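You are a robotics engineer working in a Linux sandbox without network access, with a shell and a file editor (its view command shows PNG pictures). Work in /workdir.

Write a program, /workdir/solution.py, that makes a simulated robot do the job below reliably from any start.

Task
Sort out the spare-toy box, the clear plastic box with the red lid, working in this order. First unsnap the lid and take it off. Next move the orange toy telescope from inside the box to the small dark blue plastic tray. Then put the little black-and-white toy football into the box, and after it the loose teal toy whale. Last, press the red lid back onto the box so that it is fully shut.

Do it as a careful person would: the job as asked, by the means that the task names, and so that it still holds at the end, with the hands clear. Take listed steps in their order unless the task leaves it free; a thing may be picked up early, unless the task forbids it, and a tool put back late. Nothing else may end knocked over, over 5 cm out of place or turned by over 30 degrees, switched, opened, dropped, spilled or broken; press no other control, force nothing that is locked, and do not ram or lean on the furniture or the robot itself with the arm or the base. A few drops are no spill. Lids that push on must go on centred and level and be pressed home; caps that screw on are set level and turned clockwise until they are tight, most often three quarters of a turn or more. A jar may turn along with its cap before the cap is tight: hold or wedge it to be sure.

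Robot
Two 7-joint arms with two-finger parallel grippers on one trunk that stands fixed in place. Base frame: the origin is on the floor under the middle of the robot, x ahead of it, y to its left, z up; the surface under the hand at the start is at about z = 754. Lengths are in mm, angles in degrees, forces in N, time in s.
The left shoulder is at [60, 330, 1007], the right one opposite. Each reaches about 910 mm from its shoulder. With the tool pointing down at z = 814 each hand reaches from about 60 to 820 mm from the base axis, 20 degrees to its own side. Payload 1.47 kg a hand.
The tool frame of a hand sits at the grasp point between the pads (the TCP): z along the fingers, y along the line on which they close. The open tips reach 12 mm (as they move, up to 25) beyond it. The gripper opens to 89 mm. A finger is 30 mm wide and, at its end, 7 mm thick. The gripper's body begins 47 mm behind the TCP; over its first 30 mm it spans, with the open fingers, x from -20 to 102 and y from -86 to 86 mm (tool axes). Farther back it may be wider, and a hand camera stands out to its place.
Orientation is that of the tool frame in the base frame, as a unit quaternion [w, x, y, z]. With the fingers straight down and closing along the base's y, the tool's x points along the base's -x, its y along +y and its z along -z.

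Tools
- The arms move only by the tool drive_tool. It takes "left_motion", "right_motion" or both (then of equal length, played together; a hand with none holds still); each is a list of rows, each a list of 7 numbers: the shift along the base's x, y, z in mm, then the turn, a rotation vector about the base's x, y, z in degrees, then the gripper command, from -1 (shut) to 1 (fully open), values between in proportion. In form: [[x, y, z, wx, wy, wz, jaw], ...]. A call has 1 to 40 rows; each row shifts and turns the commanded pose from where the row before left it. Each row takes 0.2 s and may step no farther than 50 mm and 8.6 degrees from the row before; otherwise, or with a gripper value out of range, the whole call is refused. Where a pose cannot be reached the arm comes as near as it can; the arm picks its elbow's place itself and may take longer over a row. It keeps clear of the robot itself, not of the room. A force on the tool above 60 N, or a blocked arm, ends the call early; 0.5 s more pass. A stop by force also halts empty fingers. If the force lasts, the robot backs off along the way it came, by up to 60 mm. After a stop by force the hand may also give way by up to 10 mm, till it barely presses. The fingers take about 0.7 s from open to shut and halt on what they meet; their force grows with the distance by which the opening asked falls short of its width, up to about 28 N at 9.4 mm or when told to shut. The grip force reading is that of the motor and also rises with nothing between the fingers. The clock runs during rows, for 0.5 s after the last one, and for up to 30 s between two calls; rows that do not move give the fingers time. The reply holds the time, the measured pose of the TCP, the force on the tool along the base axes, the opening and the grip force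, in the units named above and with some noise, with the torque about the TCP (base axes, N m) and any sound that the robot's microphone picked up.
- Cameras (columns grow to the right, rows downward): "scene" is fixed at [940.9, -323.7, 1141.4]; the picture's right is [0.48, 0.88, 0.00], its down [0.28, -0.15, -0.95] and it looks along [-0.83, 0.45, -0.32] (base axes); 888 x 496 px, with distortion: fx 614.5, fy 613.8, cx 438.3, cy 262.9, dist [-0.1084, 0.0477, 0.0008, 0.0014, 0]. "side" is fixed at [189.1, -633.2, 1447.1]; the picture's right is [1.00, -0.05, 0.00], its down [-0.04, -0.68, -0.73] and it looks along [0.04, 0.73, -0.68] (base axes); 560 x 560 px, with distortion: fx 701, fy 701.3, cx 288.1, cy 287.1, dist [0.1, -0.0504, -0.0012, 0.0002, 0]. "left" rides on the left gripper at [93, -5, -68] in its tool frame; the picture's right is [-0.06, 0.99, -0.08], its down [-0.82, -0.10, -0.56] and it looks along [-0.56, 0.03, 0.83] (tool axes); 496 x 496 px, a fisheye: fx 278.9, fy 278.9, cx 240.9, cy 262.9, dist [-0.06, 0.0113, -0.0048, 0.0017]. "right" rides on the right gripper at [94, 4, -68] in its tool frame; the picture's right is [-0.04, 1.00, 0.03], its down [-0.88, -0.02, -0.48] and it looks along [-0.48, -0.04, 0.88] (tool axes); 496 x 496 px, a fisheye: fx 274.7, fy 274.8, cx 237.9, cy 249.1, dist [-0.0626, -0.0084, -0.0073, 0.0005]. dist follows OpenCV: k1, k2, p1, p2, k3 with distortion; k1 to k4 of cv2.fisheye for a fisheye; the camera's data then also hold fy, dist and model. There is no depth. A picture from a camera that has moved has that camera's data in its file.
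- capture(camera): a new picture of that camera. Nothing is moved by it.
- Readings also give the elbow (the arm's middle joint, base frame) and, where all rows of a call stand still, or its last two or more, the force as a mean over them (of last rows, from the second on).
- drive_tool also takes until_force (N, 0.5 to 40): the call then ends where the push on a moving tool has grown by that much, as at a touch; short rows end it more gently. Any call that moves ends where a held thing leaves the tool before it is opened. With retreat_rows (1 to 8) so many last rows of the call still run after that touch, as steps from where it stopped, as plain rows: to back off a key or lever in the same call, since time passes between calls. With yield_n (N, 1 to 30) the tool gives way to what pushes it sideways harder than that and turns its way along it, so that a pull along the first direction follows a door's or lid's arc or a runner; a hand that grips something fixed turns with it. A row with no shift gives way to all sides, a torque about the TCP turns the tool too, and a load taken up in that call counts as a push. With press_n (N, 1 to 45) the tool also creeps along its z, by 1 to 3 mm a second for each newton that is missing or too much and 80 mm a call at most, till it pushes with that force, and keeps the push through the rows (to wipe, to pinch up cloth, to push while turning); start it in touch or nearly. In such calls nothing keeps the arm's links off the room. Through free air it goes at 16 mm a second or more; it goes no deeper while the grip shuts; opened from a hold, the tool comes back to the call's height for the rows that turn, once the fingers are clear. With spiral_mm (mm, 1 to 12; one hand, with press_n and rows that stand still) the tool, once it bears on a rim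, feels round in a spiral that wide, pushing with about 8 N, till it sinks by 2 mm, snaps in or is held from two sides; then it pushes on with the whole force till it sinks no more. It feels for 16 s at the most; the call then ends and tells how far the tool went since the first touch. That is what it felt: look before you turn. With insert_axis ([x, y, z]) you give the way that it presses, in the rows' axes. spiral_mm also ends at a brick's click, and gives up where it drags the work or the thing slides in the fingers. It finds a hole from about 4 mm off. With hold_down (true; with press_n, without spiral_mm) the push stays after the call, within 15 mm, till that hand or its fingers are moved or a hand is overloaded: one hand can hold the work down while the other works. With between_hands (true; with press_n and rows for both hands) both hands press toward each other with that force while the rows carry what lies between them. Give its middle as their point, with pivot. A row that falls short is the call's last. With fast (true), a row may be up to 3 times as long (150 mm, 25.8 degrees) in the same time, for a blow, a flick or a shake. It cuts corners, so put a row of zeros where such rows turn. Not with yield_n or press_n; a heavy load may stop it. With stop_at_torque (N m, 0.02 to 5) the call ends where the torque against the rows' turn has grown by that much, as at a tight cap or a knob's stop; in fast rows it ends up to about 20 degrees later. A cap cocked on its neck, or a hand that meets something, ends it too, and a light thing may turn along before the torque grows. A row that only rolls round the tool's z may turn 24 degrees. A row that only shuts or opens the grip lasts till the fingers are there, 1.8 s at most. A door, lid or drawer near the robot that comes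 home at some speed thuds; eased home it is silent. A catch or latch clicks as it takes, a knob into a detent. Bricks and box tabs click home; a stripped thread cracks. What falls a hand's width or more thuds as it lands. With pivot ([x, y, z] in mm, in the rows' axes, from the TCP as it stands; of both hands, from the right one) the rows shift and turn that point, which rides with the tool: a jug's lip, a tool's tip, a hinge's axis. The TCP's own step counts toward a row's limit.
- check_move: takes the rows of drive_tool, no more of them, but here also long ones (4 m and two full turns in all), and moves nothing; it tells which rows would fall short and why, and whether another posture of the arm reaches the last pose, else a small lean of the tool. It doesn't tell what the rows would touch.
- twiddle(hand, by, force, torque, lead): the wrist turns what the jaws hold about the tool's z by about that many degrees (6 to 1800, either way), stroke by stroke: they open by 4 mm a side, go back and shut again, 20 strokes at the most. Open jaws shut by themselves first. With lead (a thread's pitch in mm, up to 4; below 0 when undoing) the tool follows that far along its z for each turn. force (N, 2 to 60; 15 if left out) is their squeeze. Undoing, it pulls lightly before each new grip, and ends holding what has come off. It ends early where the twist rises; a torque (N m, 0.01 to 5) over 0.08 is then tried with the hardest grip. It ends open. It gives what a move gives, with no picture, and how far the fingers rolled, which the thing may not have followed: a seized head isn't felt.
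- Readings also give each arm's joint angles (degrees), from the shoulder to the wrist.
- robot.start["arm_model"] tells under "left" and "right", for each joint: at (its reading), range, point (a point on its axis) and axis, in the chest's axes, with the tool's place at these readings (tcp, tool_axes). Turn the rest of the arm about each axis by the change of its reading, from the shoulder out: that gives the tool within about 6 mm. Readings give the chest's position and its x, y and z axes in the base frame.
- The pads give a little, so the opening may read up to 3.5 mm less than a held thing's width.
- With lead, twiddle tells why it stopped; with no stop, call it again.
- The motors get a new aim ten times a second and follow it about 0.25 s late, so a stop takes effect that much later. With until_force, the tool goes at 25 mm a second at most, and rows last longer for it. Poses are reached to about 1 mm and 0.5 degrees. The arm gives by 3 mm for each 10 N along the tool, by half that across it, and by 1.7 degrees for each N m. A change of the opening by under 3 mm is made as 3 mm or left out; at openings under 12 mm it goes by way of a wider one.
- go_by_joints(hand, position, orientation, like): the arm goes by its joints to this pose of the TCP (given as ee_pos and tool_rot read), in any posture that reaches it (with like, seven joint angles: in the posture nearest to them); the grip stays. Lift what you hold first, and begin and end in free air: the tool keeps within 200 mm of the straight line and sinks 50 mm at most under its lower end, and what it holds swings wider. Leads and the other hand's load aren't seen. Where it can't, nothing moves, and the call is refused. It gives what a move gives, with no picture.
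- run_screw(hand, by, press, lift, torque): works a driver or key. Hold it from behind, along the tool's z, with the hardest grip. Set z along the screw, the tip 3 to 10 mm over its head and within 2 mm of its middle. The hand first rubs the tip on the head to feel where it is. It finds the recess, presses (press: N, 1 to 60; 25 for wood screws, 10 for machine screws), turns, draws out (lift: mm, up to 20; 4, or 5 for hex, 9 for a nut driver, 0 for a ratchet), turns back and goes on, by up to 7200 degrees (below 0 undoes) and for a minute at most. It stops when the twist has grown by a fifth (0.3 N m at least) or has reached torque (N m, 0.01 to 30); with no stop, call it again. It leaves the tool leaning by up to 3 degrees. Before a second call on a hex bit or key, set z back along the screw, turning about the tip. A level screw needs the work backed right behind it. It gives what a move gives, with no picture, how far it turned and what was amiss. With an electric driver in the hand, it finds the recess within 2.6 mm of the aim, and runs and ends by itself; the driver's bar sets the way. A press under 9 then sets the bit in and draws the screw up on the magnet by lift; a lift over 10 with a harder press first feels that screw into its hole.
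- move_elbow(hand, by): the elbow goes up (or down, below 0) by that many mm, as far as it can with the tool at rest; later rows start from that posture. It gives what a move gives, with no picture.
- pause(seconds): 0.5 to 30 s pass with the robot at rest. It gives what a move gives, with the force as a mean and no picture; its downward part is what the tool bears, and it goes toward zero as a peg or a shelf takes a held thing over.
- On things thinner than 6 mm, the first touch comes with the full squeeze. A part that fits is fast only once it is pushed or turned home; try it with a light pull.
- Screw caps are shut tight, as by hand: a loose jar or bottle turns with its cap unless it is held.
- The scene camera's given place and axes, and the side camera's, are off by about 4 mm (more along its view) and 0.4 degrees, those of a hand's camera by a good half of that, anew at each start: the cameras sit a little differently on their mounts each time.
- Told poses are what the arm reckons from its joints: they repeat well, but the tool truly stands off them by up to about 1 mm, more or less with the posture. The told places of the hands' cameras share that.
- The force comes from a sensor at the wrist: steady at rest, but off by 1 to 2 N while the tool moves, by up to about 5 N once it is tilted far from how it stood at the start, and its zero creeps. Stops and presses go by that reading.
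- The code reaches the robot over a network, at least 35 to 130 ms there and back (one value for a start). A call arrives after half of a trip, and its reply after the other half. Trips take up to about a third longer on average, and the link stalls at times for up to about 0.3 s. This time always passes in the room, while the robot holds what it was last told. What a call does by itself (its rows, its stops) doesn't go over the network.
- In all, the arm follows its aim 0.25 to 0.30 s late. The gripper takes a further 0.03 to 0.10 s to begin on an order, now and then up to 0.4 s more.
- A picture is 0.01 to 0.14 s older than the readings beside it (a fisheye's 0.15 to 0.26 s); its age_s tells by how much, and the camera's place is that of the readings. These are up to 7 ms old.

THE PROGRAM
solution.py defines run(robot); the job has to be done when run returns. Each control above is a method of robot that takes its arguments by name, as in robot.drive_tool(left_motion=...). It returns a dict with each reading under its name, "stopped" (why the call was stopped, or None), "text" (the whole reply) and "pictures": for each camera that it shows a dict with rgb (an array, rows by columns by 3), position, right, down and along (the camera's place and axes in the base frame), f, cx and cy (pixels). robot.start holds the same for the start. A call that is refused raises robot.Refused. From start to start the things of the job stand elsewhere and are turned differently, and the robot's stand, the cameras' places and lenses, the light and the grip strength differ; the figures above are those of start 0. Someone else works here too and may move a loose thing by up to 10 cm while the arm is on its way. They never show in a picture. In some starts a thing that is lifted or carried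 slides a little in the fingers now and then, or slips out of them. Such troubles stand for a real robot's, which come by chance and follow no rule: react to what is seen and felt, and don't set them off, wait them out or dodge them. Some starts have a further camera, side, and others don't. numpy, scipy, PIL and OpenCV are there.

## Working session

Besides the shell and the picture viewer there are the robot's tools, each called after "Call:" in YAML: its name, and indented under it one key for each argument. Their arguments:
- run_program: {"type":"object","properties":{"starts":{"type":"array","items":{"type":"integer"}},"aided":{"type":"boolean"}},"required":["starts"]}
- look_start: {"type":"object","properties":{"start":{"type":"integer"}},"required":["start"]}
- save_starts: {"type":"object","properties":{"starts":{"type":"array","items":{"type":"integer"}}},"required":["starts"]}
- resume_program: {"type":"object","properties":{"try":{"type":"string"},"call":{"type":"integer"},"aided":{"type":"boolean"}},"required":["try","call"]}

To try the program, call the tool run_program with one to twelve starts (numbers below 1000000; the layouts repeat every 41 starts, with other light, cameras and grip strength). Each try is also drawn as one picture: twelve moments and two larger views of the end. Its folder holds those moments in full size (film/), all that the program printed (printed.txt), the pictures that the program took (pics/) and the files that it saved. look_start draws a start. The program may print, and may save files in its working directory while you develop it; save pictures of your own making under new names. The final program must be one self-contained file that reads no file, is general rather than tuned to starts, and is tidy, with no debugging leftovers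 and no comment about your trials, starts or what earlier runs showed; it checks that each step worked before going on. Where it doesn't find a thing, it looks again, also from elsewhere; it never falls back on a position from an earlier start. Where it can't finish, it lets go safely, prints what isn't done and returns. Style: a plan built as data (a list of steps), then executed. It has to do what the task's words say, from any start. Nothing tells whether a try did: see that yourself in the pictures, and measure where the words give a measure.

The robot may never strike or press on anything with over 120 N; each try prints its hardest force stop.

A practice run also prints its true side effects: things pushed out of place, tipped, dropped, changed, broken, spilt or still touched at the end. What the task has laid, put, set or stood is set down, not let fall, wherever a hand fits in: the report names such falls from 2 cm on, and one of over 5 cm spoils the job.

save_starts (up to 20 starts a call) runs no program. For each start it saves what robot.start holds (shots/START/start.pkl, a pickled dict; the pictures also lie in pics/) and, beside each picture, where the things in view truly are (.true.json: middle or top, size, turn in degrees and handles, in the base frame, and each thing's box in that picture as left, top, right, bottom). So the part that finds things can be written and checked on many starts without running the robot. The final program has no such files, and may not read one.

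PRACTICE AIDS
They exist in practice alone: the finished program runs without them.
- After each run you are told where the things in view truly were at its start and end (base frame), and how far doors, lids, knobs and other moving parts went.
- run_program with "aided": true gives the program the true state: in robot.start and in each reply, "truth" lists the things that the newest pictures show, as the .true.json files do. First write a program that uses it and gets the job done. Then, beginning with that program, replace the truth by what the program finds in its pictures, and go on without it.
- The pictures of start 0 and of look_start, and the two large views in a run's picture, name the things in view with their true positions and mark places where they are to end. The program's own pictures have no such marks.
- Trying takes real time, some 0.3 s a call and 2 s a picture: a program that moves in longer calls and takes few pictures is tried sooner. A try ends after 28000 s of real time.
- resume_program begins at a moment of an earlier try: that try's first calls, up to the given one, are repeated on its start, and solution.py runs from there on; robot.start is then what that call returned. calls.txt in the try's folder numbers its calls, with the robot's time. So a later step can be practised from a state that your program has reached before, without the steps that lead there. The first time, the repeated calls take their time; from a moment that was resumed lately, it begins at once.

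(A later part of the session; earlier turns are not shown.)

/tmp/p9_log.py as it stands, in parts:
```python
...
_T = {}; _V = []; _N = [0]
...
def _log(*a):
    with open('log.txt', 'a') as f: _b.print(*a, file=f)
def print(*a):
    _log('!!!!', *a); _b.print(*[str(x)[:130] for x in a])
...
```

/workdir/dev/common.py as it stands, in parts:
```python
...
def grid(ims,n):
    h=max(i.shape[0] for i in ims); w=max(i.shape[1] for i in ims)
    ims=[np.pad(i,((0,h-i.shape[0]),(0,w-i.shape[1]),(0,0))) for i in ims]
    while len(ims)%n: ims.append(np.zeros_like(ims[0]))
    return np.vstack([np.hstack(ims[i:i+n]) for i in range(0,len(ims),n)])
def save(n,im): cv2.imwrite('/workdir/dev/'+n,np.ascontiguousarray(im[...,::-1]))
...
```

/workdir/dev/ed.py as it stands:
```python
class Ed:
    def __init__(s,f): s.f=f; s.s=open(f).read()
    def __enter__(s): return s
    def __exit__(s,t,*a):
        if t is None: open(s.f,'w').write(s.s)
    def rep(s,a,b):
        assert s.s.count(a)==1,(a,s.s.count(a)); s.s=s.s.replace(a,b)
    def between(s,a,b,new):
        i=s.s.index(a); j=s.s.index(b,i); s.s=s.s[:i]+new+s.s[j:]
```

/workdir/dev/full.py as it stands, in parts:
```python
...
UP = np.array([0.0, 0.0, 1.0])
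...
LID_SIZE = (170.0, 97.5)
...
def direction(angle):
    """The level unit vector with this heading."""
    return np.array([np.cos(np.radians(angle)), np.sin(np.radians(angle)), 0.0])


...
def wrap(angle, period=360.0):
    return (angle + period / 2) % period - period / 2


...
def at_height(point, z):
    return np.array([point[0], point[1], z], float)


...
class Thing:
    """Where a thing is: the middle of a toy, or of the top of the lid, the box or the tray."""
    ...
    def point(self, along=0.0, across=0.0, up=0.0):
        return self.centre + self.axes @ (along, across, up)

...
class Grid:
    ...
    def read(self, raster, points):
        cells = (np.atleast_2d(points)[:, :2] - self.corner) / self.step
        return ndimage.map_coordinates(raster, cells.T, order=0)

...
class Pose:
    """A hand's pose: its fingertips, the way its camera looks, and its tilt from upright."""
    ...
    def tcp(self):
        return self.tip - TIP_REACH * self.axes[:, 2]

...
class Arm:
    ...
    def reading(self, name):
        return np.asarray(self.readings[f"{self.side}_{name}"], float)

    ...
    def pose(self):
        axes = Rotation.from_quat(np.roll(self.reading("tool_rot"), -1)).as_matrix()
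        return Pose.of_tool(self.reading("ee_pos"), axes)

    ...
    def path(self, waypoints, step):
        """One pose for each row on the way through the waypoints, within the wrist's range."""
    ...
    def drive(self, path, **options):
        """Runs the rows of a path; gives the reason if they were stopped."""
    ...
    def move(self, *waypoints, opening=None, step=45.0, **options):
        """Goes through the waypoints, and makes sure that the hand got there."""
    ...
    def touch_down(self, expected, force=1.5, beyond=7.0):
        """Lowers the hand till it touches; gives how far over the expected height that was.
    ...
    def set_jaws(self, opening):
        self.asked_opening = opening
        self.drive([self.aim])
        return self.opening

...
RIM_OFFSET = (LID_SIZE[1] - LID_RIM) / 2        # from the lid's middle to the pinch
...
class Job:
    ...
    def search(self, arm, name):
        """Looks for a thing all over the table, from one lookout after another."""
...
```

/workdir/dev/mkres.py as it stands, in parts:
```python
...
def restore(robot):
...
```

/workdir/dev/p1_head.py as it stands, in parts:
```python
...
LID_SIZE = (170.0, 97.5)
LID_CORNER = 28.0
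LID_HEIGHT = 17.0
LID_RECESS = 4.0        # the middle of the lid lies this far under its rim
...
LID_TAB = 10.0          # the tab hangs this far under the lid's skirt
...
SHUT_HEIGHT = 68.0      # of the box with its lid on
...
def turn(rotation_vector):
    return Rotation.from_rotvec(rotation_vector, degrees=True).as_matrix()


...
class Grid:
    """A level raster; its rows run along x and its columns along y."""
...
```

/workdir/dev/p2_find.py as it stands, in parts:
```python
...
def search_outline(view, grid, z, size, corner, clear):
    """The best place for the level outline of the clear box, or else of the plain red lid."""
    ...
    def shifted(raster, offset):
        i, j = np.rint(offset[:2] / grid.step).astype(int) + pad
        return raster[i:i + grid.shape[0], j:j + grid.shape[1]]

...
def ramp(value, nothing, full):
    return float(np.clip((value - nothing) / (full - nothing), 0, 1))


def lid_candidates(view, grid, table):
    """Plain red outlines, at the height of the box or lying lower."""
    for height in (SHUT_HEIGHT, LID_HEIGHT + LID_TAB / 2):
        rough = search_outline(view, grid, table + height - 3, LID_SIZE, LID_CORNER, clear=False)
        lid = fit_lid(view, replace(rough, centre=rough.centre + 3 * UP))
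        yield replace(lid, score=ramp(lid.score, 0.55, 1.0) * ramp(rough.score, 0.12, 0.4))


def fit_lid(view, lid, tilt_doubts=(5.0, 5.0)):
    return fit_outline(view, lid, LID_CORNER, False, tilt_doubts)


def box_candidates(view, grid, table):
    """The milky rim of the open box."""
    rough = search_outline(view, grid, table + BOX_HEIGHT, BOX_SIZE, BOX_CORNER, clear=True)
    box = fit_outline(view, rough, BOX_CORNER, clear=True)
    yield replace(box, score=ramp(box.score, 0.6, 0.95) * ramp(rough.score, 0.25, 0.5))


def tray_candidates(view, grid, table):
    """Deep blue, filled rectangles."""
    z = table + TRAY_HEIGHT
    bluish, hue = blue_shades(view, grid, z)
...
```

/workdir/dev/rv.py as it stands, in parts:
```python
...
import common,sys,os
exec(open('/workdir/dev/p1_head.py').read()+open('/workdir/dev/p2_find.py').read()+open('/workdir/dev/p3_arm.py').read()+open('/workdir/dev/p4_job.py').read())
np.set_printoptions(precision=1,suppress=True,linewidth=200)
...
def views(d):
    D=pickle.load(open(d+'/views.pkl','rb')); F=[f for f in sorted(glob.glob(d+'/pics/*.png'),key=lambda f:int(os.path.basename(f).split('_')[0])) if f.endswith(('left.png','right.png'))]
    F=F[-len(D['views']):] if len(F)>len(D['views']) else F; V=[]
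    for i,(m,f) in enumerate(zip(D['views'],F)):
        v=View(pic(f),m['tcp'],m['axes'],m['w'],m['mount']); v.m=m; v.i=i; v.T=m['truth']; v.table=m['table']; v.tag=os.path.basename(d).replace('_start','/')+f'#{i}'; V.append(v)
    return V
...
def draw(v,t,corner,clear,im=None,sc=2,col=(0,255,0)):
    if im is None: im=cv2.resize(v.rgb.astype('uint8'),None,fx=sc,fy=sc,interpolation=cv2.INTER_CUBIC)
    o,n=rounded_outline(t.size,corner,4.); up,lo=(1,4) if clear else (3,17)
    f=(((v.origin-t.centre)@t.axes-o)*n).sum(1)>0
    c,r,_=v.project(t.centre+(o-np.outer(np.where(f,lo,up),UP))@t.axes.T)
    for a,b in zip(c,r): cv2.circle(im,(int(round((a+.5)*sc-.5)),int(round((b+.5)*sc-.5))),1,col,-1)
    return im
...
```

View /workdir/runs/022_start13/film.png

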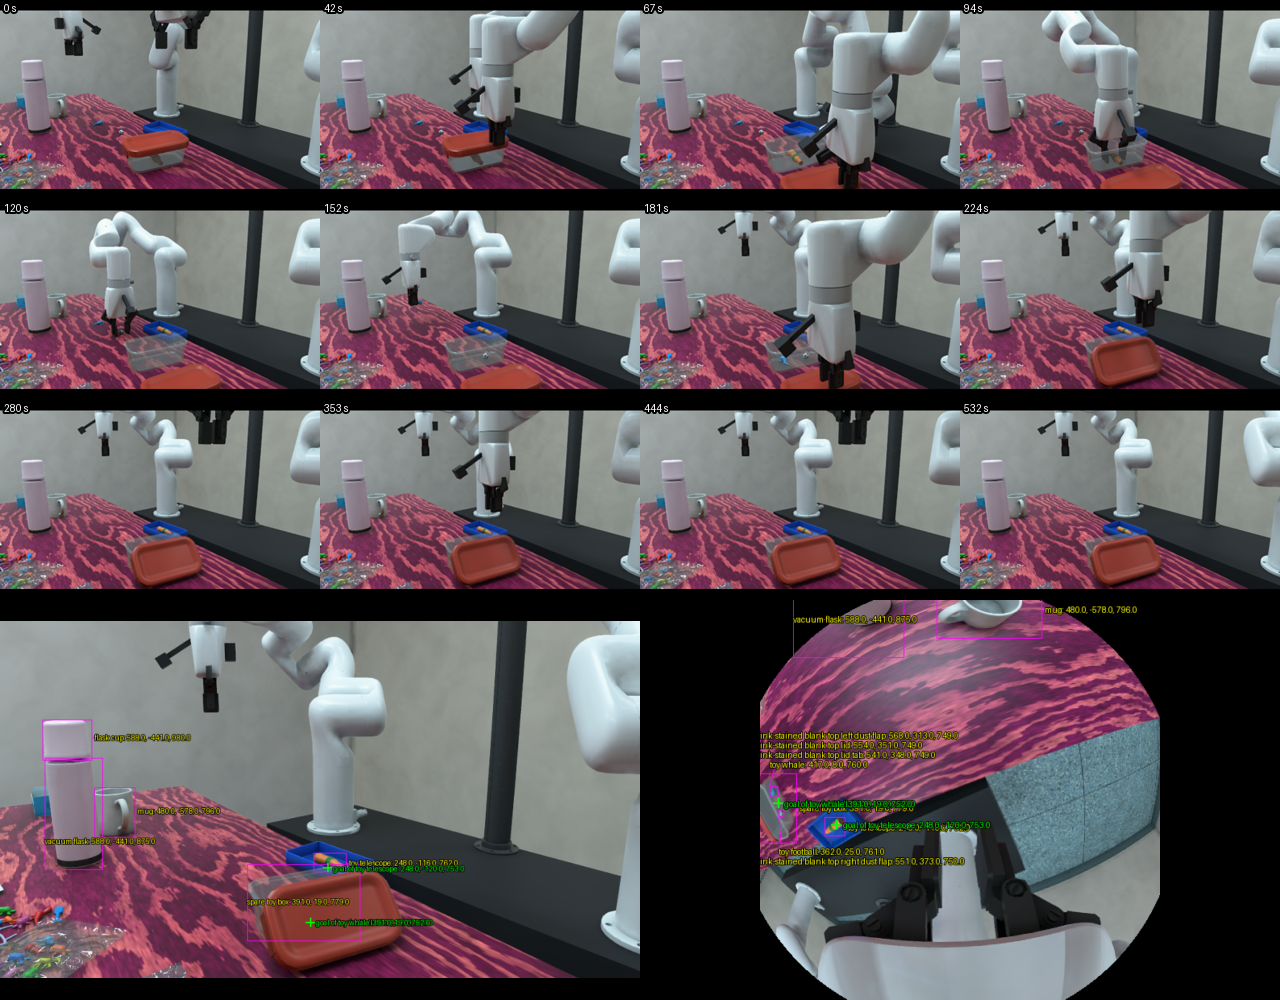

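```bash
cd /workdir/dev && cat > pn.py <<'E'
import sys,glob,re,numpy as np
def V(s): return np.array(list(map(float,s.split())))
for f in sorted(sum((glob.glob(f'/workdir/runs/{a}*/log.txt') for a in sys.argv[1:]),[])):
    L=open(f).read().split('\n'); tb=float(re.findall(r' table (\S+)',open(f).read())[-1]); lid=None; R=[]
    for l in L:
        m=re.search(r'fit lid \[(.*?)\] h(\S+).*ERR \[(.*?)\]',l)
        if m: lid=(V(m[1])[:2]-V(m[3]),float(m[2]))
        m=re.search(r'^(\d+) (\S+) (\S+) L \[(.*?)\] h(\S+) F \[(.*?)\] w(\S+)',l)
        if m: R.append((int(m[1]),float(m[2]),m[3],V(m[4]),float(m[5]),V(m[6]),float(m[7]),l,lid))
    for i,r in enumerate(R):
        if r[2].startswith('pinch') and 'TOUCH' in r[7] and 'TOUCH' not in R[i+1][7] and i+3<len(R):
            c=R[i+2]; h=np.radians(r[8][1]); n=np.array([-np.sin(h),np.cos(h)]); out=[]
            for q in R[i+3:]:
                if q[2].startswith(('release','travel')): break
                if 'left the tool' in q[7]: out.append(f'LOST {q[2][:9]} +{q[1]-c[1]:.1f}s'); break
                if not out or abs(float(out[-1])-q[6])>.3: out.append(str(q[6]))
            if r[3][2]-tb<50 or len(out)!=1: print(f.split('/')[-2][1:].replace('_start','/'),r[0],f'z{r[3][2]-tb:.1f} ac{(R[i+1][3][:2]-r[8][0])@n:.1f} Fz{R[i+1][5][2]:.1f}->{c[5][2]:.1f} Fn{c[5][:2]@n:.1f} Fu{c[5][:2]@[n[1],-n[0]]:.1f} w{c[6]}',*out)
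E
python3 pn.py 018 019 022
```

```text
18/1 113 z18.2 ac43.2 Fz1.9->1.8 Fn-0.3 Fu0.0 w12.0 12.0
18/10 92 z18.1 ac42.3 Fz2.2->5.5 Fn0.4 Fu-0.9 w12.0 12.0
18/20 92 z17.8 ac42.3 Fz2.1->2.9 Fn0.4 Fu-0.6 w12.0 12.0
18/21 15 z62.9 ac41.6 Fz2.5->3.1 Fn-0.7 Fu0.3 w11.9 11.9 LOST unsnap<ta +22.0s
18/21 113 z17.2 ac41.3 Fz2.6->3.5 Fn0.2 Fu0.1 w11.9 11.9
18/5 93 z17.7 ac42.1 Fz2.2->2.3 Fn0.2 Fu-0.6 w12.0 12.0
18/9 93 z17.5 ac43.8 Fz1.9->3.4 Fn-0.2 Fu-0.3 w11.8 11.8
19/0 91 z17.6 ac42.4 Fz2.8->2.4 Fn0.1 Fu0.3 w12.0 12.0
19/11 122 z18.4 ac42.7 Fz2.4->3.0 Fn0.6 Fu0.4 w12.1 12.1
19/14 15 z64.1 ac41.9 Fz1.4->2.3 Fn0.2 Fu1.0 w12.1 12.1 LOST set_lid_a +28.0s
19/14 93 z17.7 ac41.8 Fz2.0->2.8 Fn0.3 Fu-0.1 w12.1 12.1 LOST hook_lid< +5.4s
19/14 125 z17.7 ac42.1 Fz1.9->2.5 Fn0.0 Fu0.1 w12.1 7.0 LOST put_on_li +2.8s
19/14 142 z17.9 ac42.2 Fz1.8->3.2 Fn0.0 Fu0.0 w12.1 12.1
19/15 15 z63.7 ac41.9 Fz2.6->3.1 Fn-0.1 Fu-0.1 w12.4 12.4 12.0
19/16 92 z17.3 ac41.5 Fz2.0->6.8 Fn0.2 Fu-2.8 w12.2 LOST lift_lid< +1.8s
19/16 106 z17.5 ac42.4 Fz2.1->3.9 Fn0.1 Fu-0.2 w12.2 12.2
19/2 91 z17.6 ac41.9 Fz1.8->4.8 Fn0.6 Fu-1.0 w12.2 12.2
19/24 92 z17.5 ac41.8 Fz2.2->5.2 Fn0.1 Fu0.1 w0.0
19/24 107 z17.3 ac42.4 Fz2.2->4.0 Fn0.1 Fu0.1 w12.1 12.1
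19/28 101 z17.8 ac41.6 Fz2.7->3.6 Fn-0.3 Fu0.4 w11.8 11.8
19/3 91 z17.8 ac42.0 Fz1.9->1.5 Fn0.1 Fu-0.1 w12.1 12.1
19/7 91 z17.5 ac41.8 Fz2.1->4.2 Fn-0.2 Fu-0.2 w12.0 12.0
22/13 91 z17.6 ac41.2 Fz2.6->5.3 Fn0.2 Fu-0.7 w12.1 LOST lift_lid< +2.0s
22/13 107 z17.8 ac42.0 Fz2.8->6.0 Fn-0.1 Fu0.4 w12.1 12.1 LOST put_on_li +3.7s
22/15 92 z17.8 ac42.2 Fz2.7->2.5 Fn0.1 Fu0.3 w12.0 12.0
22/17 92 z17.8 ac41.4 Fz2.3->2.9 Fn0.3 Fu0.8 w11.8 11.8
22/18 92 z18.2 ac41.6 Fz2.3->2.4 Fn-0.1 Fu0.8 w12.1 12.1
22/19 91 z17.4 ac41.9 Fz2.6->2.7 Fn-0.0 Fu-0.2 w12.0 12.0
22/22 91 z17.5 ac41.8 Fz2.4->3.2 Fn0.5 Fu-0.6 w12.2 12.2
22/25 92 z17.7 ac43.1 Fz2.9->4.9 Fn0.5 Fu-0.3 w12.0 12.0
22/26 91 z17.7 ac42.5 Fz2.3->3.1 Fn0.1 Fu0.0 w12.0 LOST lift_lid< +2.4s
22/26 107 z17.5 ac41.6 Fz2.5->1.6 Fn0.0 Fu0.2 w12.0 12.0
22/29 91 z17.9 ac42.3 Fz2.4->4.7 Fn-0.2 Fu-0.5 w12.0 12.0
22/4 91 z18.0 ac41.7 Fz2.3->2.2 Fn0.5 Fu-0.3 w11.9 11.9
22/52 92 z17.9 ac41.3 Fz2.8->4.7 Fn-0.1 Fu-0.3 w11.9 11.9 LOST put_on_li +3.4s
22/52 109 z17.9 ac41.6 Fz2.6->2.7 Fn0.3 Fu-0.6 w11.9 11.9
22/8 91 z18.2 ac42.8 Fz1.6->2.8 Fn0.2 Fu-0.8 w0.0
22/8 106 z17.9 ac41.5 Fz2.4->0.7 Fn0.1 Fu0.1 w0.0
22/8 121 z18.0 ac42.7 Fz2.6->2.5 Fn0.3 Fu-0.5 w12.0 12.0
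```

```bash
cd /workdir/dev && ./lg 022 8 | sed -n '/press the lid/,$p' | grep -v "travel<" | sed -n '6,16p;24,31p' | cut -c1-130; echo;  ./lg 022 52 | sed -n '/press the lid/,$p' | grep -v "travel<" | sed -n '11,20p' | cut -c1-130; echo; ./lg 022 26 | grep -B2 "LOST r8" | head -3 | cut -c1-130; ./lg 019 14 | grep -B3 " LOST r" | grep -v '!!!' | cut -c1-130; for s in 13 26 52 8 4 15 17 18 19 22 25 29; do echo -n "$s: "; python3 - <<E
import re
t=open('/workdir/runs/022_start$s/log.txt').read(); tb=float(re.findall(r' table (\S+)',t)[-1])
print([round(float(m.split()[2])-tb-4,1) for m in re.findall(r'put<move_toy . \[(.*?)\].*TOUCH',t)],end='; ')
E
done
```

```text
89 LOOK #19 left
 fit lid [357.4 302.6 772] h21.2 tilt[-0.6 3.1] s0.98 ERR [0.4 -0.4] 0.2 moved [-0.2 -0.4 1]
90 176.5 pinch<put_on_lid L [341.8 343.1 779.9] h-159 F [-0.1 0 -0.6] w22.7 
91 178.9 pinch<put_on_lid L [342 342 768] h-159 F [-0.2 -0.2 0.6] w23.2 TOUCH
92 179.8 pinch<put_on_lid L [341.9 343.1 767.6] h-159 F [-0.1 0.1 1.6] w23.2 
 TRUTH lid [355 309 781] -160 29 [750, 812]
93 181 pinch<put_on_lid L [342.1 343.4 768.6] h-158 F [-0.8 -0.1 2.8] w0 
 TRUTH lid [357 303 768] -160 10 [748, 788]
94 182.2 release<pinch L [341.4 342.8 768.2] h-159 F [-0.7 0.2 3.3] w11.2 
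 TRUTH lid [358 304 763] -158 3 [750, 777]
95 183.6 release<pinch L [341.2 342.8 834.6] h-158 F [-0.3 -0.4 0.2] w10.9 
104 LOOK #23 left
 fit lid [358.3 303.1 771.9] h22 tilt[-0.9 3] s1.00 ERR [0.3 -0.9] 0 moved [-0.1 0 0.8]
105 196.1 pinch<put_on_lid L [342 342.5 780.1] h-158 F [0.5 -0.2 -0.4] w22.1 
106 198.7 pinch<put_on_lid L [342.8 342.7 767.7] h-158 F [0.1 0.3 0.3] w22.1 TOUCH
107 199.6 pinch<put_on_lid L [342.9 342.7 767.6] h-158 F [-0.6 0.2 2.4] w22.1 
 TRUTH lid [360 300 764] -158 5 [748, 781]
108 201.1 pinch<put_on_lid L [342.8 341.9 769.6] h-158 F [0.1 0.1 0.7] w0 LOST r1
 TRUTH lid [365 297 764] -155 5 [748, 781]

94 188.1 pinch<put_on_lid L [433.8 285.8 777.5] h173 F [-0.3 -0.1 4.7] w11.9 
 TRUTH lid [429 244 849] 173 1 [839, 858]
95 190.3 lift_lid<put_on_lid L [433.2 286 853.1] h173 F [-0.2 -0.4 -0.3] w11.9 
 TRUTH lid [427 247 773] 175 3 [759, 786]
96 191.5 put_on_lid<shut_box L [424.3 196.5 851.9] h172 F [0.4 -0.3 0.4] w0 LOST r5
!!!! press the lid back onto the box: the left arm was LOST r5
98 LOOK #20 left
 spot lid [427.1 247 778.5] h-4.8 tilt[0.3 3.4] s1.00 ERR [0.1 0] 0.2
100 LOOK #21 left
 spot lid [427.6 245.7 780.4] h-4.8 tilt[0.5 3.2] s1.00 ERR [0.6 -1.3] 0.2

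93 182.5 pinch<put_on_lid L [371.4 268.2 766.2] h-176 F [0 0.1 3.1] w12 
 TRUTH lid [373 276 761] 174 4 [748, 775]
94 184.9 lift_lid<put_on_lid L [370.2 268 841.9] h-175 F [-0.1 -0.2 -0.1] w0 LOST r8
 TRUTH lid [520 303 850] 175 0 [841, 858]
26 60.7 set_lid_aside<let_go L [484 348.5 854.7] h175 F [0.3 -0.1 -0.8] w12.1 
 TRUTH lid [533 277 773] 173 3 [760, 787]
27 62.8 set_lid_aside<let_go L [484.5 348.5 829.1] h175 F [0.4 -0.1 -0.2] w0 LOST r7
--
98 LOOK #21 left
 fit lid [506.6 167 856.4] h-5 tilt[0.1 0] s0.95 ERR [-0.4 -2] 0 moved [0.4 -0.9 -0.2]
 TRUTH lid [499 163 826] 171 8 [807, 845]
99 192.1 hook_lid<put_on_lid L [507.8 218.7 850.3] h175 F [0.1 0.2 -0.3] w0 LOST r2
--
 TRUTH lid [521 325 789] 167 8 [768, 811]
128 233.1 lift_lid<put_on_lid L [522 345.5 854.8] h175 F [0.4 -0.2 -0.6] w7 
 TRUTH lid [521 355 773] 158 3 [760, 787]
129 233.7 put_on_lid<shut_box L [522.2 342.6 854.5] h175 F [0.7 0 -0.4] w0 LOST r1
13: [0.9, 0.8, 1.1]; 26: [-0.3, -0.5, -0.5]; 52: [-0.4, 0.2, 3.4]; 8: [-0.2, 0.2, -0.1]; 4: [0.2, 0.4, 0.0]; 15: [0.5, 0.4, 0.5]; 17: [0.3, 0.4, 0.3]; 18: [0.1, 0.8, 0.1]; 19: [0.6, -0.2, -0.2]; 22: [0.0, -0.2, -0.6]; 25: [-0.1, 0.0, -0.2]; 29: [0.2, -0.2, -0.3]; 
```

```bash
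cd /workdir/dev && cat > x4.py <<'E'
def run(robot):
    J=restore(robot); L=J.left; J.lid_shut=False
    for along,ac,tilt in [(0,0,0),(30,0,0),(0,1,0),(30,1,0),(0,-1,0),(30,-1,0),(0,2,0),(30,2,0),(0,-2,0),(30,-2,0),(0,0,0),(30,0,0),(30,3,0),(30,-3,0),(0,0,4),(0,2,4),(0,-2,4),(15,0,0),(15,2,0),(15,-2,0)]:
        t=_T['lid']; h=wrap(t['yaw'],180)
        lid=Thing(at_height(t['c'],J.table+22.5),h,LID_SIZE,tilt=3.3*direction(h+90))
        g=Pose(lid.point(along,RIM_OFFSET+ac,-4),h+180,lid.tilt-tilt*direction(h))
        L.move(g.shifted(9*UP),opening=22); L.touch_down(g.tip[2]-2,force=2.,beyond=10); z=L.pose.tip[2]-g.tip[2]
        L.move(L.aim.shifted(-.7*UP)); w=L.set_jaws(0); F=L.reading('contact_force'); o=f'RES {along} {ac} {tilt} z{z:.1f} w{w} F{F} tilt {_T["lid"]["tilt"]}'
        a=L.aim
        if w>9:
            L.drive(L.path([a.shifted(15*UP)],8)); t=_T['lid']; o+=f' up w{L.opening} {np.array(t["foot_top_z"])-L.pose.tip[2]-along*.0576} {t["tilt"]}'
            L.drive(L.path([a.shifted(1*UP)],8))
        _log(o); L.set_jaws(22); L.drive(L.path([a.shifted(15*UP)],15))
E
python3 mkres.py x4.py 022_start8:19
```

```text
1373 full.py
022_start8:19 resume at call 89
```

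Call:
resume_program:
  try: "022_start8"
  call: 89
  aided: true

```text
start 8: the program ran to its end; ended at 351 s after 156 calls; force stops 0; side effects: the hand isn't clear of spares box/cap; picture: runs/023_start8/film.png
truly, at the start (base frame, mm): spare toy box middle [402.0, 179.0, 780.0], turned -160.0 degrees; toy telescope middle [402.0, 179.0, 764.0], turned 110.0 degrees; toy tray top [511.0, -179.0, 754.0], turned 159.0 degrees; toy football middle [375.0, -222.0, 758.0], turned 40.0 degrees; spares box top [402.0, 179.0, 754.0], turned -160.0 degrees; toy whale middle [418.0, 69.0, 757.0], turned 155.0 degrees; flask cup middle [699.0, -237.0, 982.0], turned 67.0 degrees; small tray middle [511.0, -179.0, 762.0], turned 159.0 degrees; lid middle [402.0, 179.0, 809.0], turned -160.0 degrees; vacuum flask middle [699.0, -237.0, 876.0], turned 67.0 degrees; mug middle [615.0, -370.0, 796.0], turned 83.0 degrees; toy spade middle [711.0, -12.0, 753.0], turned 177.0 degrees; toy dinosaur middle [731.0, -15.0, 755.0], turned 107.0 degrees; toy bear middle [755.0, -4.0, 755.0], turned 147.0 degrees; toy fish middle [722.0, 69.0, 756.0], turned -56.0 degrees; toy bear middle [705.0, 102.0, 756.0], turned -127.0 degrees
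truly, at the end (base frame, mm): spare toy box middle [409.0, 179.0, 780.0], turned -158.0 degrees; toy telescope middle [510.0, -177.0, 763.0], turned 159.0 degrees; toy tray top [511.0, -179.0, 754.0], turned 159.0 degrees; toy football middle [382.0, 168.0, 762.0], turned 7.0 degrees; spares box top [409.0, 179.0, 754.0], turned -158.0 degrees; toy whale middle [436.0, 186.0, 761.0], turned -139.0 degrees; lid middle [367.0, 283.0, 763.0], turned -158.0 degrees; ink-stained blank top left dust flap middle [485.0, 485.0, 751.0], turned to -0.0 degrees (shut -30.0, open 110.0); ink-stained blank top lid tab middle [468.0, 525.0, 750.0], turned to 0.0 degrees (shut 0.0, open 90.0); ink-stained blank top lid middle [482.0, 525.0, 750.0], turned to 90.0 degrees (shut 0.0, open 100.0); ink-stained blank barcode panel middle [535.0, 485.0, 751.0], turned to 3.0 degrees (shut 1.0, open 179.0); ink-stained blank front panel middle [535.0, 507.0, 752.0], turned to 3.0 degrees (shut 1.0, open 179.0); ink-stained blank side panel middle [535.0, 547.0, 751.0], turned to 3.0 degrees (shut 3.0, open 90.0); ink-stained blank bottom flap middle [588.0, 507.0, 752.0], turned to 90.0 degrees (shut 0.0, open 100.0); ink-stained blank bottom flap tab middle [602.0, 507.0, 752.0], turned to 0.0 degrees (shut 0.0, open 90.0); wrapped card stack middle [671.0, 355.0, 783.0], turned 168.0 degrees
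truly, parts that move: ink-stained blank top left dust flap turns from -30 (shut) to 110 (open) degrees: -0 at the start, -0 to -0 on the way, -0 at the end; ink-stained blank barcode panel turns from 1 (shut) to 179 (open) degrees: 3 at the start, 3 to 3 on the way, 3 at the end; ink-stained blank top lid tab turns from 0 (shut) to 90 (open) degrees: 0 at the start, 0 to 0 on the way, 0 at the end; ink-stained blank top lid turns from 0 (shut) to 100 (open) degrees: 90 at the start, 90 to 90 on the way, 90 at the end; ink-stained blank top right dust flap turns from -30 (shut) to 110 (open) degrees: 0 at the start, 0 to 0 on the way, 0 at the end; ink-stained blank front panel turns from 1 (shut) to 179 (open) degrees: 3 at the start, 3 to 3 on the way, 3 at the end; ink-stained blank side panel turns from 3 (shut) to 90 (open) degrees: 3 at the start, 3 to 3 on the way, 3 at the end; ink-stained blank bottom flap turns from 0 (shut) to 100 (open) degrees: 90 at the start, 90 to 90 on the way, 90 at the end
```

```bash
cd /workdir/dev && ./lg 023 8 | grep RES
```

```text
RES 0 0 0 z-0.6 w12 F[-0.2 -0.8 1.1] tilt 4 up w12 [-18.4 11.6] 4
RES 30 0 0 z-0.5 w12 F[0.6 0.3 1.4] tilt 4 up w12 [-19.5 12.5] 5
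RES 0 1 0 z-0.3 w12 F[0.9 0.3 1.1] tilt 5 up w12 [-20.1 13.9] 5
RES 30 1 0 z-0.3 w12 F[0.2 -0.5 1.6] tilt 4 up w12 [-18.7 11.3] 4
RES 0 -1 0 z-0.5 w12 F[-0.3 -0.3 2.2] tilt 4 up w12 [-18.5 11.5] 4
RES 30 -1 0 z-0.5 w12 F[-1.7 -0.7 4.3] tilt 4 up w12 [-18.1 10.9] 4
RES 0 2 0 z-0.4 w12 F[0.4 0.3 1.6] tilt 5 up w12 [-19.7 13.3] 5
RES 30 2 0 z-0.3 w12 F[0 0 -0.1] tilt 5 up w12 [-18.7 13.3] 5
RES 0 -2 0 z-0.5 w12 F[-0.6 0.3 2.8] tilt 3 up w12 [-18.4 8.6] 3
RES 30 -2 0 z-0.6 w1.3 F[-0.5 -0.3 6.6] tilt 25
RES 0 0 0 z-0.6 w12 F[-0.4 0 1.1] tilt 5 up w12 [-19.4 13.6] 5
RES 30 0 0 z-0.6 w12 F[-0.7 -0.5 3.5] tilt 5 up w12 [-18.9 14.1] 5
RES 30 3 0 z-0.7 w12 F[-0.1 0 0.3] tilt 5 up w12 [-19.9 14.1] 5
RES 30 -3 0 z-0.4 w12 F[-0.4 0.1 6.5] tilt 3 up w12 [-18 9] 3
RES 0 0 4 z-1.3 w12 F[-0.3 -0.5 2.1] tilt 4 up w12 [-17.9 12.1] 4
RES 0 2 4 z-1.6 w12 F[-0.1 0 0] tilt 5 up w12 [-18 15] 5
RES 0 -2 4 z-1.4 w12 F[0.4 0.2 1.1] tilt 4 up w12 [-18.1 10.9] 4
RES 15 0 0 z-0.6 w12 F[-0.2 0.2 1.9] tilt 4 up w12 [-18.8 11.2] 4
RES 15 2 0 z-0.4 w12 F[-0.3 0 2.7] tilt 5 up w12 [-19.2 13.8] 5
RES 15 -2 0 z-0.3 w0 F[0.1 0.1 5.6] tilt 33
```

```bash
cd /workdir/dev && python3 - <<'E'
import re
s=open('x4.py').read()
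s=re.sub(r'in \[\(0,0,0\).*\]:','in [(0,a,t) for a in (-3,-2,1,-1.5,-2.5,3,-4,0) for t in (4,7)]+[(0,-2,0),(0,-3,0),(0,4,0),(0,-2.5,5),(0,1,5)]:',s)
s=s.replace("L.drive(L.path([a.shifted(15*UP)],8)); t=","L.drive(L.path([Pose(a.tip+15*UP,a.heading)],8)); t=")
open('x4.py','w').write(s)
E
python3 mkres.py x4.py 022_start8:19
```

```text
1373 full.py
022_start8:19 resume at call 89
```

Call:
resume_program:
  try: "022_start8"
  call: 89
  aided: true

```text
start 8: the program ran to its end; ended at 369 s after 168 calls; force stops 0; side effects: the hand isn't clear of spares box/cap; picture: runs/024_start8/film.png
truly, at the start (base frame, mm): spare toy box middle [402.0, 179.0, 780.0], turned -160.0 degrees; toy telescope middle [402.0, 179.0, 764.0], turned 110.0 degrees; toy tray top [511.0, -179.0, 754.0], turned 159.0 degrees; toy football middle [375.0, -222.0, 758.0], turned 40.0 degrees; spares box top [402.0, 179.0, 754.0], turned -160.0 degrees; toy whale middle [418.0, 69.0, 757.0], turned 155.0 degrees; flask cup middle [699.0, -237.0, 982.0], turned 67.0 degrees; small tray middle [511.0, -179.0, 762.0], turned 159.0 degrees; lid middle [402.0, 179.0, 809.0], turned -160.0 degrees; vacuum flask middle [699.0, -237.0, 876.0], turned 67.0 degrees; mug middle [615.0, -370.0, 796.0], turned 83.0 degrees; toy spade middle [711.0, -12.0, 753.0], turned 177.0 degrees; toy dinosaur middle [731.0, -15.0, 755.0], turned 107.0 degrees; toy bear middle [755.0, -4.0, 755.0], turned 147.0 degrees; toy fish middle [722.0, 69.0, 756.0], turned -56.0 degrees; toy bear middle [705.0, 102.0, 756.0], turned -127.0 degrees
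truly, at the end (base frame, mm): spare toy box middle [421.0, 154.0, 780.0], turned -153.0 degrees; toy telescope middle [510.0, -177.0, 763.0], turned 159.0 degrees; toy tray top [511.0, -179.0, 754.0], turned 159.0 degrees; toy football middle [387.0, 157.0, 762.0], turned 35.0 degrees; spares box top [421.0, 154.0, 754.0], turned -153.0 degrees; toy whale middle [446.0, 167.0, 761.0], turned -133.0 degrees; lid middle [392.0, 236.0, 763.0], turned -153.0 degrees; ink-stained blank top left dust flap middle [485.0, 485.0, 751.0], turned to -0.0 degrees (shut -30.0, open 110.0); ink-stained blank barcode panel middle [535.0, 485.0, 751.0], turned to 3.0 degrees (shut 1.0, open 179.0); ink-stained blank top lid tab middle [468.0, 525.0, 750.0], turned to 0.0 degrees (shut 0.0, open 90.0); ink-stained blank top lid middle [482.0, 525.0, 750.0], turned to 90.0 degrees (shut 0.0, open 100.0); ink-stained blank front panel middle [535.0, 507.0, 752.0], turned to 3.0 degrees (shut 1.0, open 179.0); wrapped card stack middle [671.0, 355.0, 783.0], turned 168.0 degrees; wrapped card stack middle [671.0, 354.0, 774.0], turned 169.0 degrees; wrapped card stack middle [671.0, 356.0, 765.0], turned 168.0 degrees; wrapped card stack middle [670.0, 354.0, 756.0], turned 169.0 degrees
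truly, parts that move: ink-stained blank top left dust flap turns from -30 (shut) to 110 (open) degrees: -0 at the start, -0 to -0 on the way, -0 at the end; ink-stained blank top lid tab turns from 0 (shut) to 90 (open) degrees: 0 at the start, 0 to 0 on the way, 0 at the end; ink-stained blank top lid turns from 0 (shut) to 100 (open) degrees: 90 at the start, 90 to 90 on the way, 90 at the end; ink-stained blank barcode panel turns from 1 (shut) to 179 (open) degrees: 3 at the start, 3 to 3 on the way, 3 at the end; ink-stained blank front panel turns from 1 (shut) to 179 (open) degrees: 3 at the start, 3 to 3 on the way, 3 at the end; ink-stained blank side panel turns from 3 (shut) to 90 (open) degrees: 3 at the start, 3 to 3 on the way, 3 at the end; ink-stained blank bottom flap turns from 0 (shut) to 100 (open) degrees: 90 at the start, 90 to 90 on the way, 90 at the end; ink-stained blank bottom flap tab turns from 0 (shut) to 90 (open) degrees: 0 at the start, 0 to 0 on the way, 0 at the end
```

```bash
cd /workdir/dev && ./lg 024 8 | grep RES
```

```text
RES 0 -3 4 z-1.5 w12.5 F[0.6 0.5 2.4] tilt 3 up w12.5 [-20.3 5.7] 5
RES 0 -3 7 z-2.1 w12.5 F[0.9 0 1.2] tilt 3 up w12.5 [-24.1 5.9] 7
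RES 0 -2 4 z-1.5 w12 F[0 -0.8 1.8] tilt 4 up w12 [-16.9 5.1] 2
RES 0 -2 7 z-2.1 w12.5 F[0 -0.8 3.5] tilt 4 up w12.5 [-22.6 5.4] 7
RES 0 1 4 z-1.6 w12 F[-0.7 0.1 2] tilt 4 up w12 [-15 4] 1
RES 0 1 7 z-2.2 w12 F[0.1 1.4 4.2] tilt 4 up w12 [-20.5 5.5] 5
RES 0 -1.5 4 z-1.3 w12 F[0.6 0.4 1.9] tilt 4 up w12 [-17.9 5.1] 3
RES 0 -1.5 7 z-2.2 w12.5 F[-0.4 -0.1 3] tilt 4 up w12.5 [-22.6 5.4] 6
RES 0 -2.5 4 z-1.2 w12 F[0.4 0.8 1.9] tilt 4 up w12 [-16.9 5.1] 3
RES 0 -2.5 7 z-2.1 w12.5 F[-0.5 1.2 5.8] tilt 4 up w12 [-21.8 5.2] 6
RES 0 3 4 z-2.1 w12 F[0.2 0.9 5.1] tilt 5 up w12 [-14.6 5.4] 1
RES 0 3 7 z-2.5 w12 F[-1.7 -0.3 4.6] tilt 5 up w12 [-19.1 5.9] 4
RES 0 -4 4 z-1.4 w12.5 F[-1.2 -0.1 3.3] tilt 3 up w12.5 [-20.4 5.6] 5
RES 0 -4 7 z-2.3 w12.5 F[-0.6 1 3.2] tilt 3 up w12.5 [-23.3 6.7] 7
RES 0 0 4 z-1.3 w12 F[-0.8 0.7 6.7] tilt 4 up w12 [-15.8 4.2] 2
RES 0 0 7 z-2.2 w12.5 F[-0.4 -0.8 2.5] tilt 4 up w12.5 [-21.4 5.6] 5
RES 0 -2 0 z-0.4 w12 F[-0.1 -0.2 1] tilt 5 up w12 [-15.7 9.3] 4
RES 0 -3 0 z-0.6 w12 F[-1.4 0 5.1] tilt 4 up w12 [-13.9 6.1] 1
RES 0 4 0 z-0.6 w12 F[0 -0.6 -0.3] tilt 4 up w12 [-14 7] 2
RES 0 -2.5 5 z-1.6 w12 F[1 0.3 2.3] tilt 3 up w12 [-21 6] 5
RES 0 1 5 z-1.6 w12 F[0.2 0.9 2] tilt 4 up w12 [-17.3 4.7] 3
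```

```bash
cd /workdir/dev && cat t_lid.py; python3 - <<'E'
from ed import Ed
with Ed('p2_find.py') as e:
    e.between("def lid_candidates(","def fit_lid(",'''def lid_candidates(view, grid, table):
    """Plain red outlines: at the height of the box, lying lower, or else leaning on one side."""
    def rated(lid, rough):
        return replace(lid, score=ramp(lid.score, 0.55, 1.0) * ramp(rough.score, 0.12, 0.4))

    lids = []
    for height in (SHUT_HEIGHT, LID_HEIGHT + LID_TAB / 2):
        rough = search_outline(view, grid, table + height - 3, LID_SIZE, LID_CORNER, clear=False)
        lids.append(rated(fit_lid(view, replace(rough, centre=rough.centre + 3 * UP)), rough))
    if max(lid.score for lid in lids) < 0.9:
        rough = search_outline(view, grid, table + 42, LEANING_SIZE, LID_CORNER, clear=False)
        for lean, shift in itertools.product((-58, -46, -34, -22, 22, 40), (-8, 0, 8)):
            lid = replace(rough, centre=rough.point(0, shift), size=LID_SIZE,
                          tilt=lean * direction(rough.heading))
            lid = fit_lid(view, replace(lid, centre=lid.point(up=LID_HEIGHT / 2)))
            lowest = min(lid.point(0, side * LID_SIZE[1] / 2, -LID_HEIGHT)[2] for side in (1, -1))
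            lid.score *= 0.97 * ramp(lowest - table, -20, -6)
            lids.append(rated(lid, rough))
    return lids


''')
with Ed('p1_head.py') as e:
    e.rep("LID_CORNER = 28.0\n","LEANING_SIZE = (170.0, 80.0)    # of a lid that leans on the box, seen from above\nLID_CORNER = 28.0\n")
E
cat > l1.py <<'E'
from rv import *
V=views('/workdir/runs/022_start13'); ims=[]
for i in (25,26,27,28,29,31,33,34,35,37,40,43,46):
    v=V[i]; t=v.T['lid']; t0=time.time(); C=lid_candidates(v,Grid(t['c'],215,2.),v.table); C2=sorted(C,key=lambda x:-x.score); b=C2[0]
    r=search_outline(v,Grid(t['c'],215,2.),v.table+42,LEANING_SIZE,28,False)
    print(i,round(v.tcp[2]-v.table),'rough',round(r.score,2),r.centre[:2]-t['c'][:2],'|',round(b.score,2),b.point(up=-8.5)-t['c'],round(b.heading),b.tilt@turn(UP*b.heading),[round(float(x.score),2) for x in C2[1:6]],[round(float(x.score),2) for x in C[:2]],round(time.time()-t0,1))
    if i in (25,28,31,35): ims.append(draw(v,b,28,False,sc=1))
save('a.png',grid(ims,2))
E
python3 l1.py
```

```text
from rv import *
from multiprocessing import Pool
def job(a):
    d,i=a; v=views(d)[i]; T=v.T.get('lid')
    if T is None: return ''
    o=v.tag+' '+v.m['who'][:14]+f" z{T['c'][2]+9-v.table:.0f} t{T.get('tilt')}"
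    g=Grid(T['c']+(3,-5,0),215,2.)
    for h in (SHUT_HEIGHT,22):
        r=search_outline(v,g,v.table+h-3,LID_SIZE,LID_CORNER,False); l=fit_lid(v,replace(r,centre=r.centre+3*UP))
        o+=f" | r{r.score:.2f} e{(r.centre-T['c'])[:2]} {wrap(r.heading-T['yaw'],180):.0f} -> s{l.score:.2f} e{l.centre-T['c']-9*UP} {wrap(l.heading-T['yaw'],180):.1f} t{np.linalg.norm(l.tilt):.0f}"
    return o
if __name__=='__main__':
    A=[(d,v.i) for d in runs(sys.argv[1]) for v in views(d) if 'locate_lid' in v.m['who'] or 'survey' in v.m['who']]
    with Pool(4) as p: print('\n'.join(p.map(job,A)))
25 200 rough 0.4 [-1. -5.] | 0.93 [-1.4  0.3 -2.1] -13 [-44.3   0.3   0. ] [0.93, 0.62, 0.59, 0.55, 0.54] [0.11, 0.21] 1.5
26 335 rough 0.45 [-1.  3.] | 0.93 [-0.6  0.1 -2.6] -13 [-44.9   0.5   0. ] [0.93, 0.93, 0.93, 0.93, 0.92] [0.19, 0.47] 1.5
27 335 rough 0.5 [-1.  3.] | 0.93 [-1.5 -1.1 -3.1] -13 [-44.    0.3   0. ] [0.93, 0.93, 0.93, 0.93, 0.93] [0.77, 0.74] 1.3
28 144 rough 0.45 [-1. -9.] | 0.93 [-1.   0.2 -0.3] -13 [-43.8   0.1   0. ] [0.93, 0.8, 0.58, 0.55, 0.53] [0.22, 0.31] 1.4
29 334 rough 0.44 [-1.  3.] | 0.93 [-0.5 -0.4 -3.3] -13 [-44.6   0.9   0. ] [0.93, 0.93, 0.93, 0.93, 0.93] [0.33, 0.34] 1.5
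31 142 rough 0.45 [-1. -9.] | 0.93 [-1.   0.5 -0.2] -13 [-43.8  -0.1   0. ] [0.93, 0.76, 0.72, 0.58, 0.57] [0.22, 0.31] 1.5
33 335 rough 0.51 [-1.  3.] | 0.93 [-1.3 -0.7 -3. ] -13 [-44.4   0.2   0. ] [0.93, 0.93, 0.93, 0.93, 0.93] [0.69, 0.63] 1.4
34 169 rough 0.48 [ 1. -7.] | 0.93 [-0.7  0.3 -1.5] -13 [-43.6   0.4   0. ] [0.93, 0.68, 0.56, 0.55, 0.54] [0.21, 0.45] 1.5
35 121 rough 0.46 [-1. -9.] | 0.93 [-1.3  0.3 -0.1] -13 [-43.9   0.3   0. ] [0.93, 0.74, 0.73, 0.64, 0.55] [0.14, 0.55] 1.3
37 125 rough 0.44 [-1. -9.] | 0.93 [-1.6  0.2  0.2] -13 [-43.9   0.4   0. ] [0.93, 0.81, 0.66, 0.57, 0.54] [0.12, 0.38] 1.4
40 169 rough 0.47 [-1. -9.] | 0.93 [-1.  -0.4 -1.7] -13 [-43.6   0.3   0. ] [0.93, 0.77, 0.64, 0.58, 0.51] [0.25, 0.41] 1.4
43 170 rough 0.48 [ 1. -7.] | 0.93 [-0.6  0.1 -1.5] -13 [-43.6   0.5   0. ] [0.74, 0.72, 0.57, 0.55, 0.51] [0.19, 0.36] 1.5
46 143 rough 0.45 [-1. -9.] | 0.93 [-1.2  0.5 -0.4] -13 [-43.8  -0.1   0. ] [0.93, 0.83, 0.79, 0.59, 0.59] [0.2, 0.37] 1.4
```

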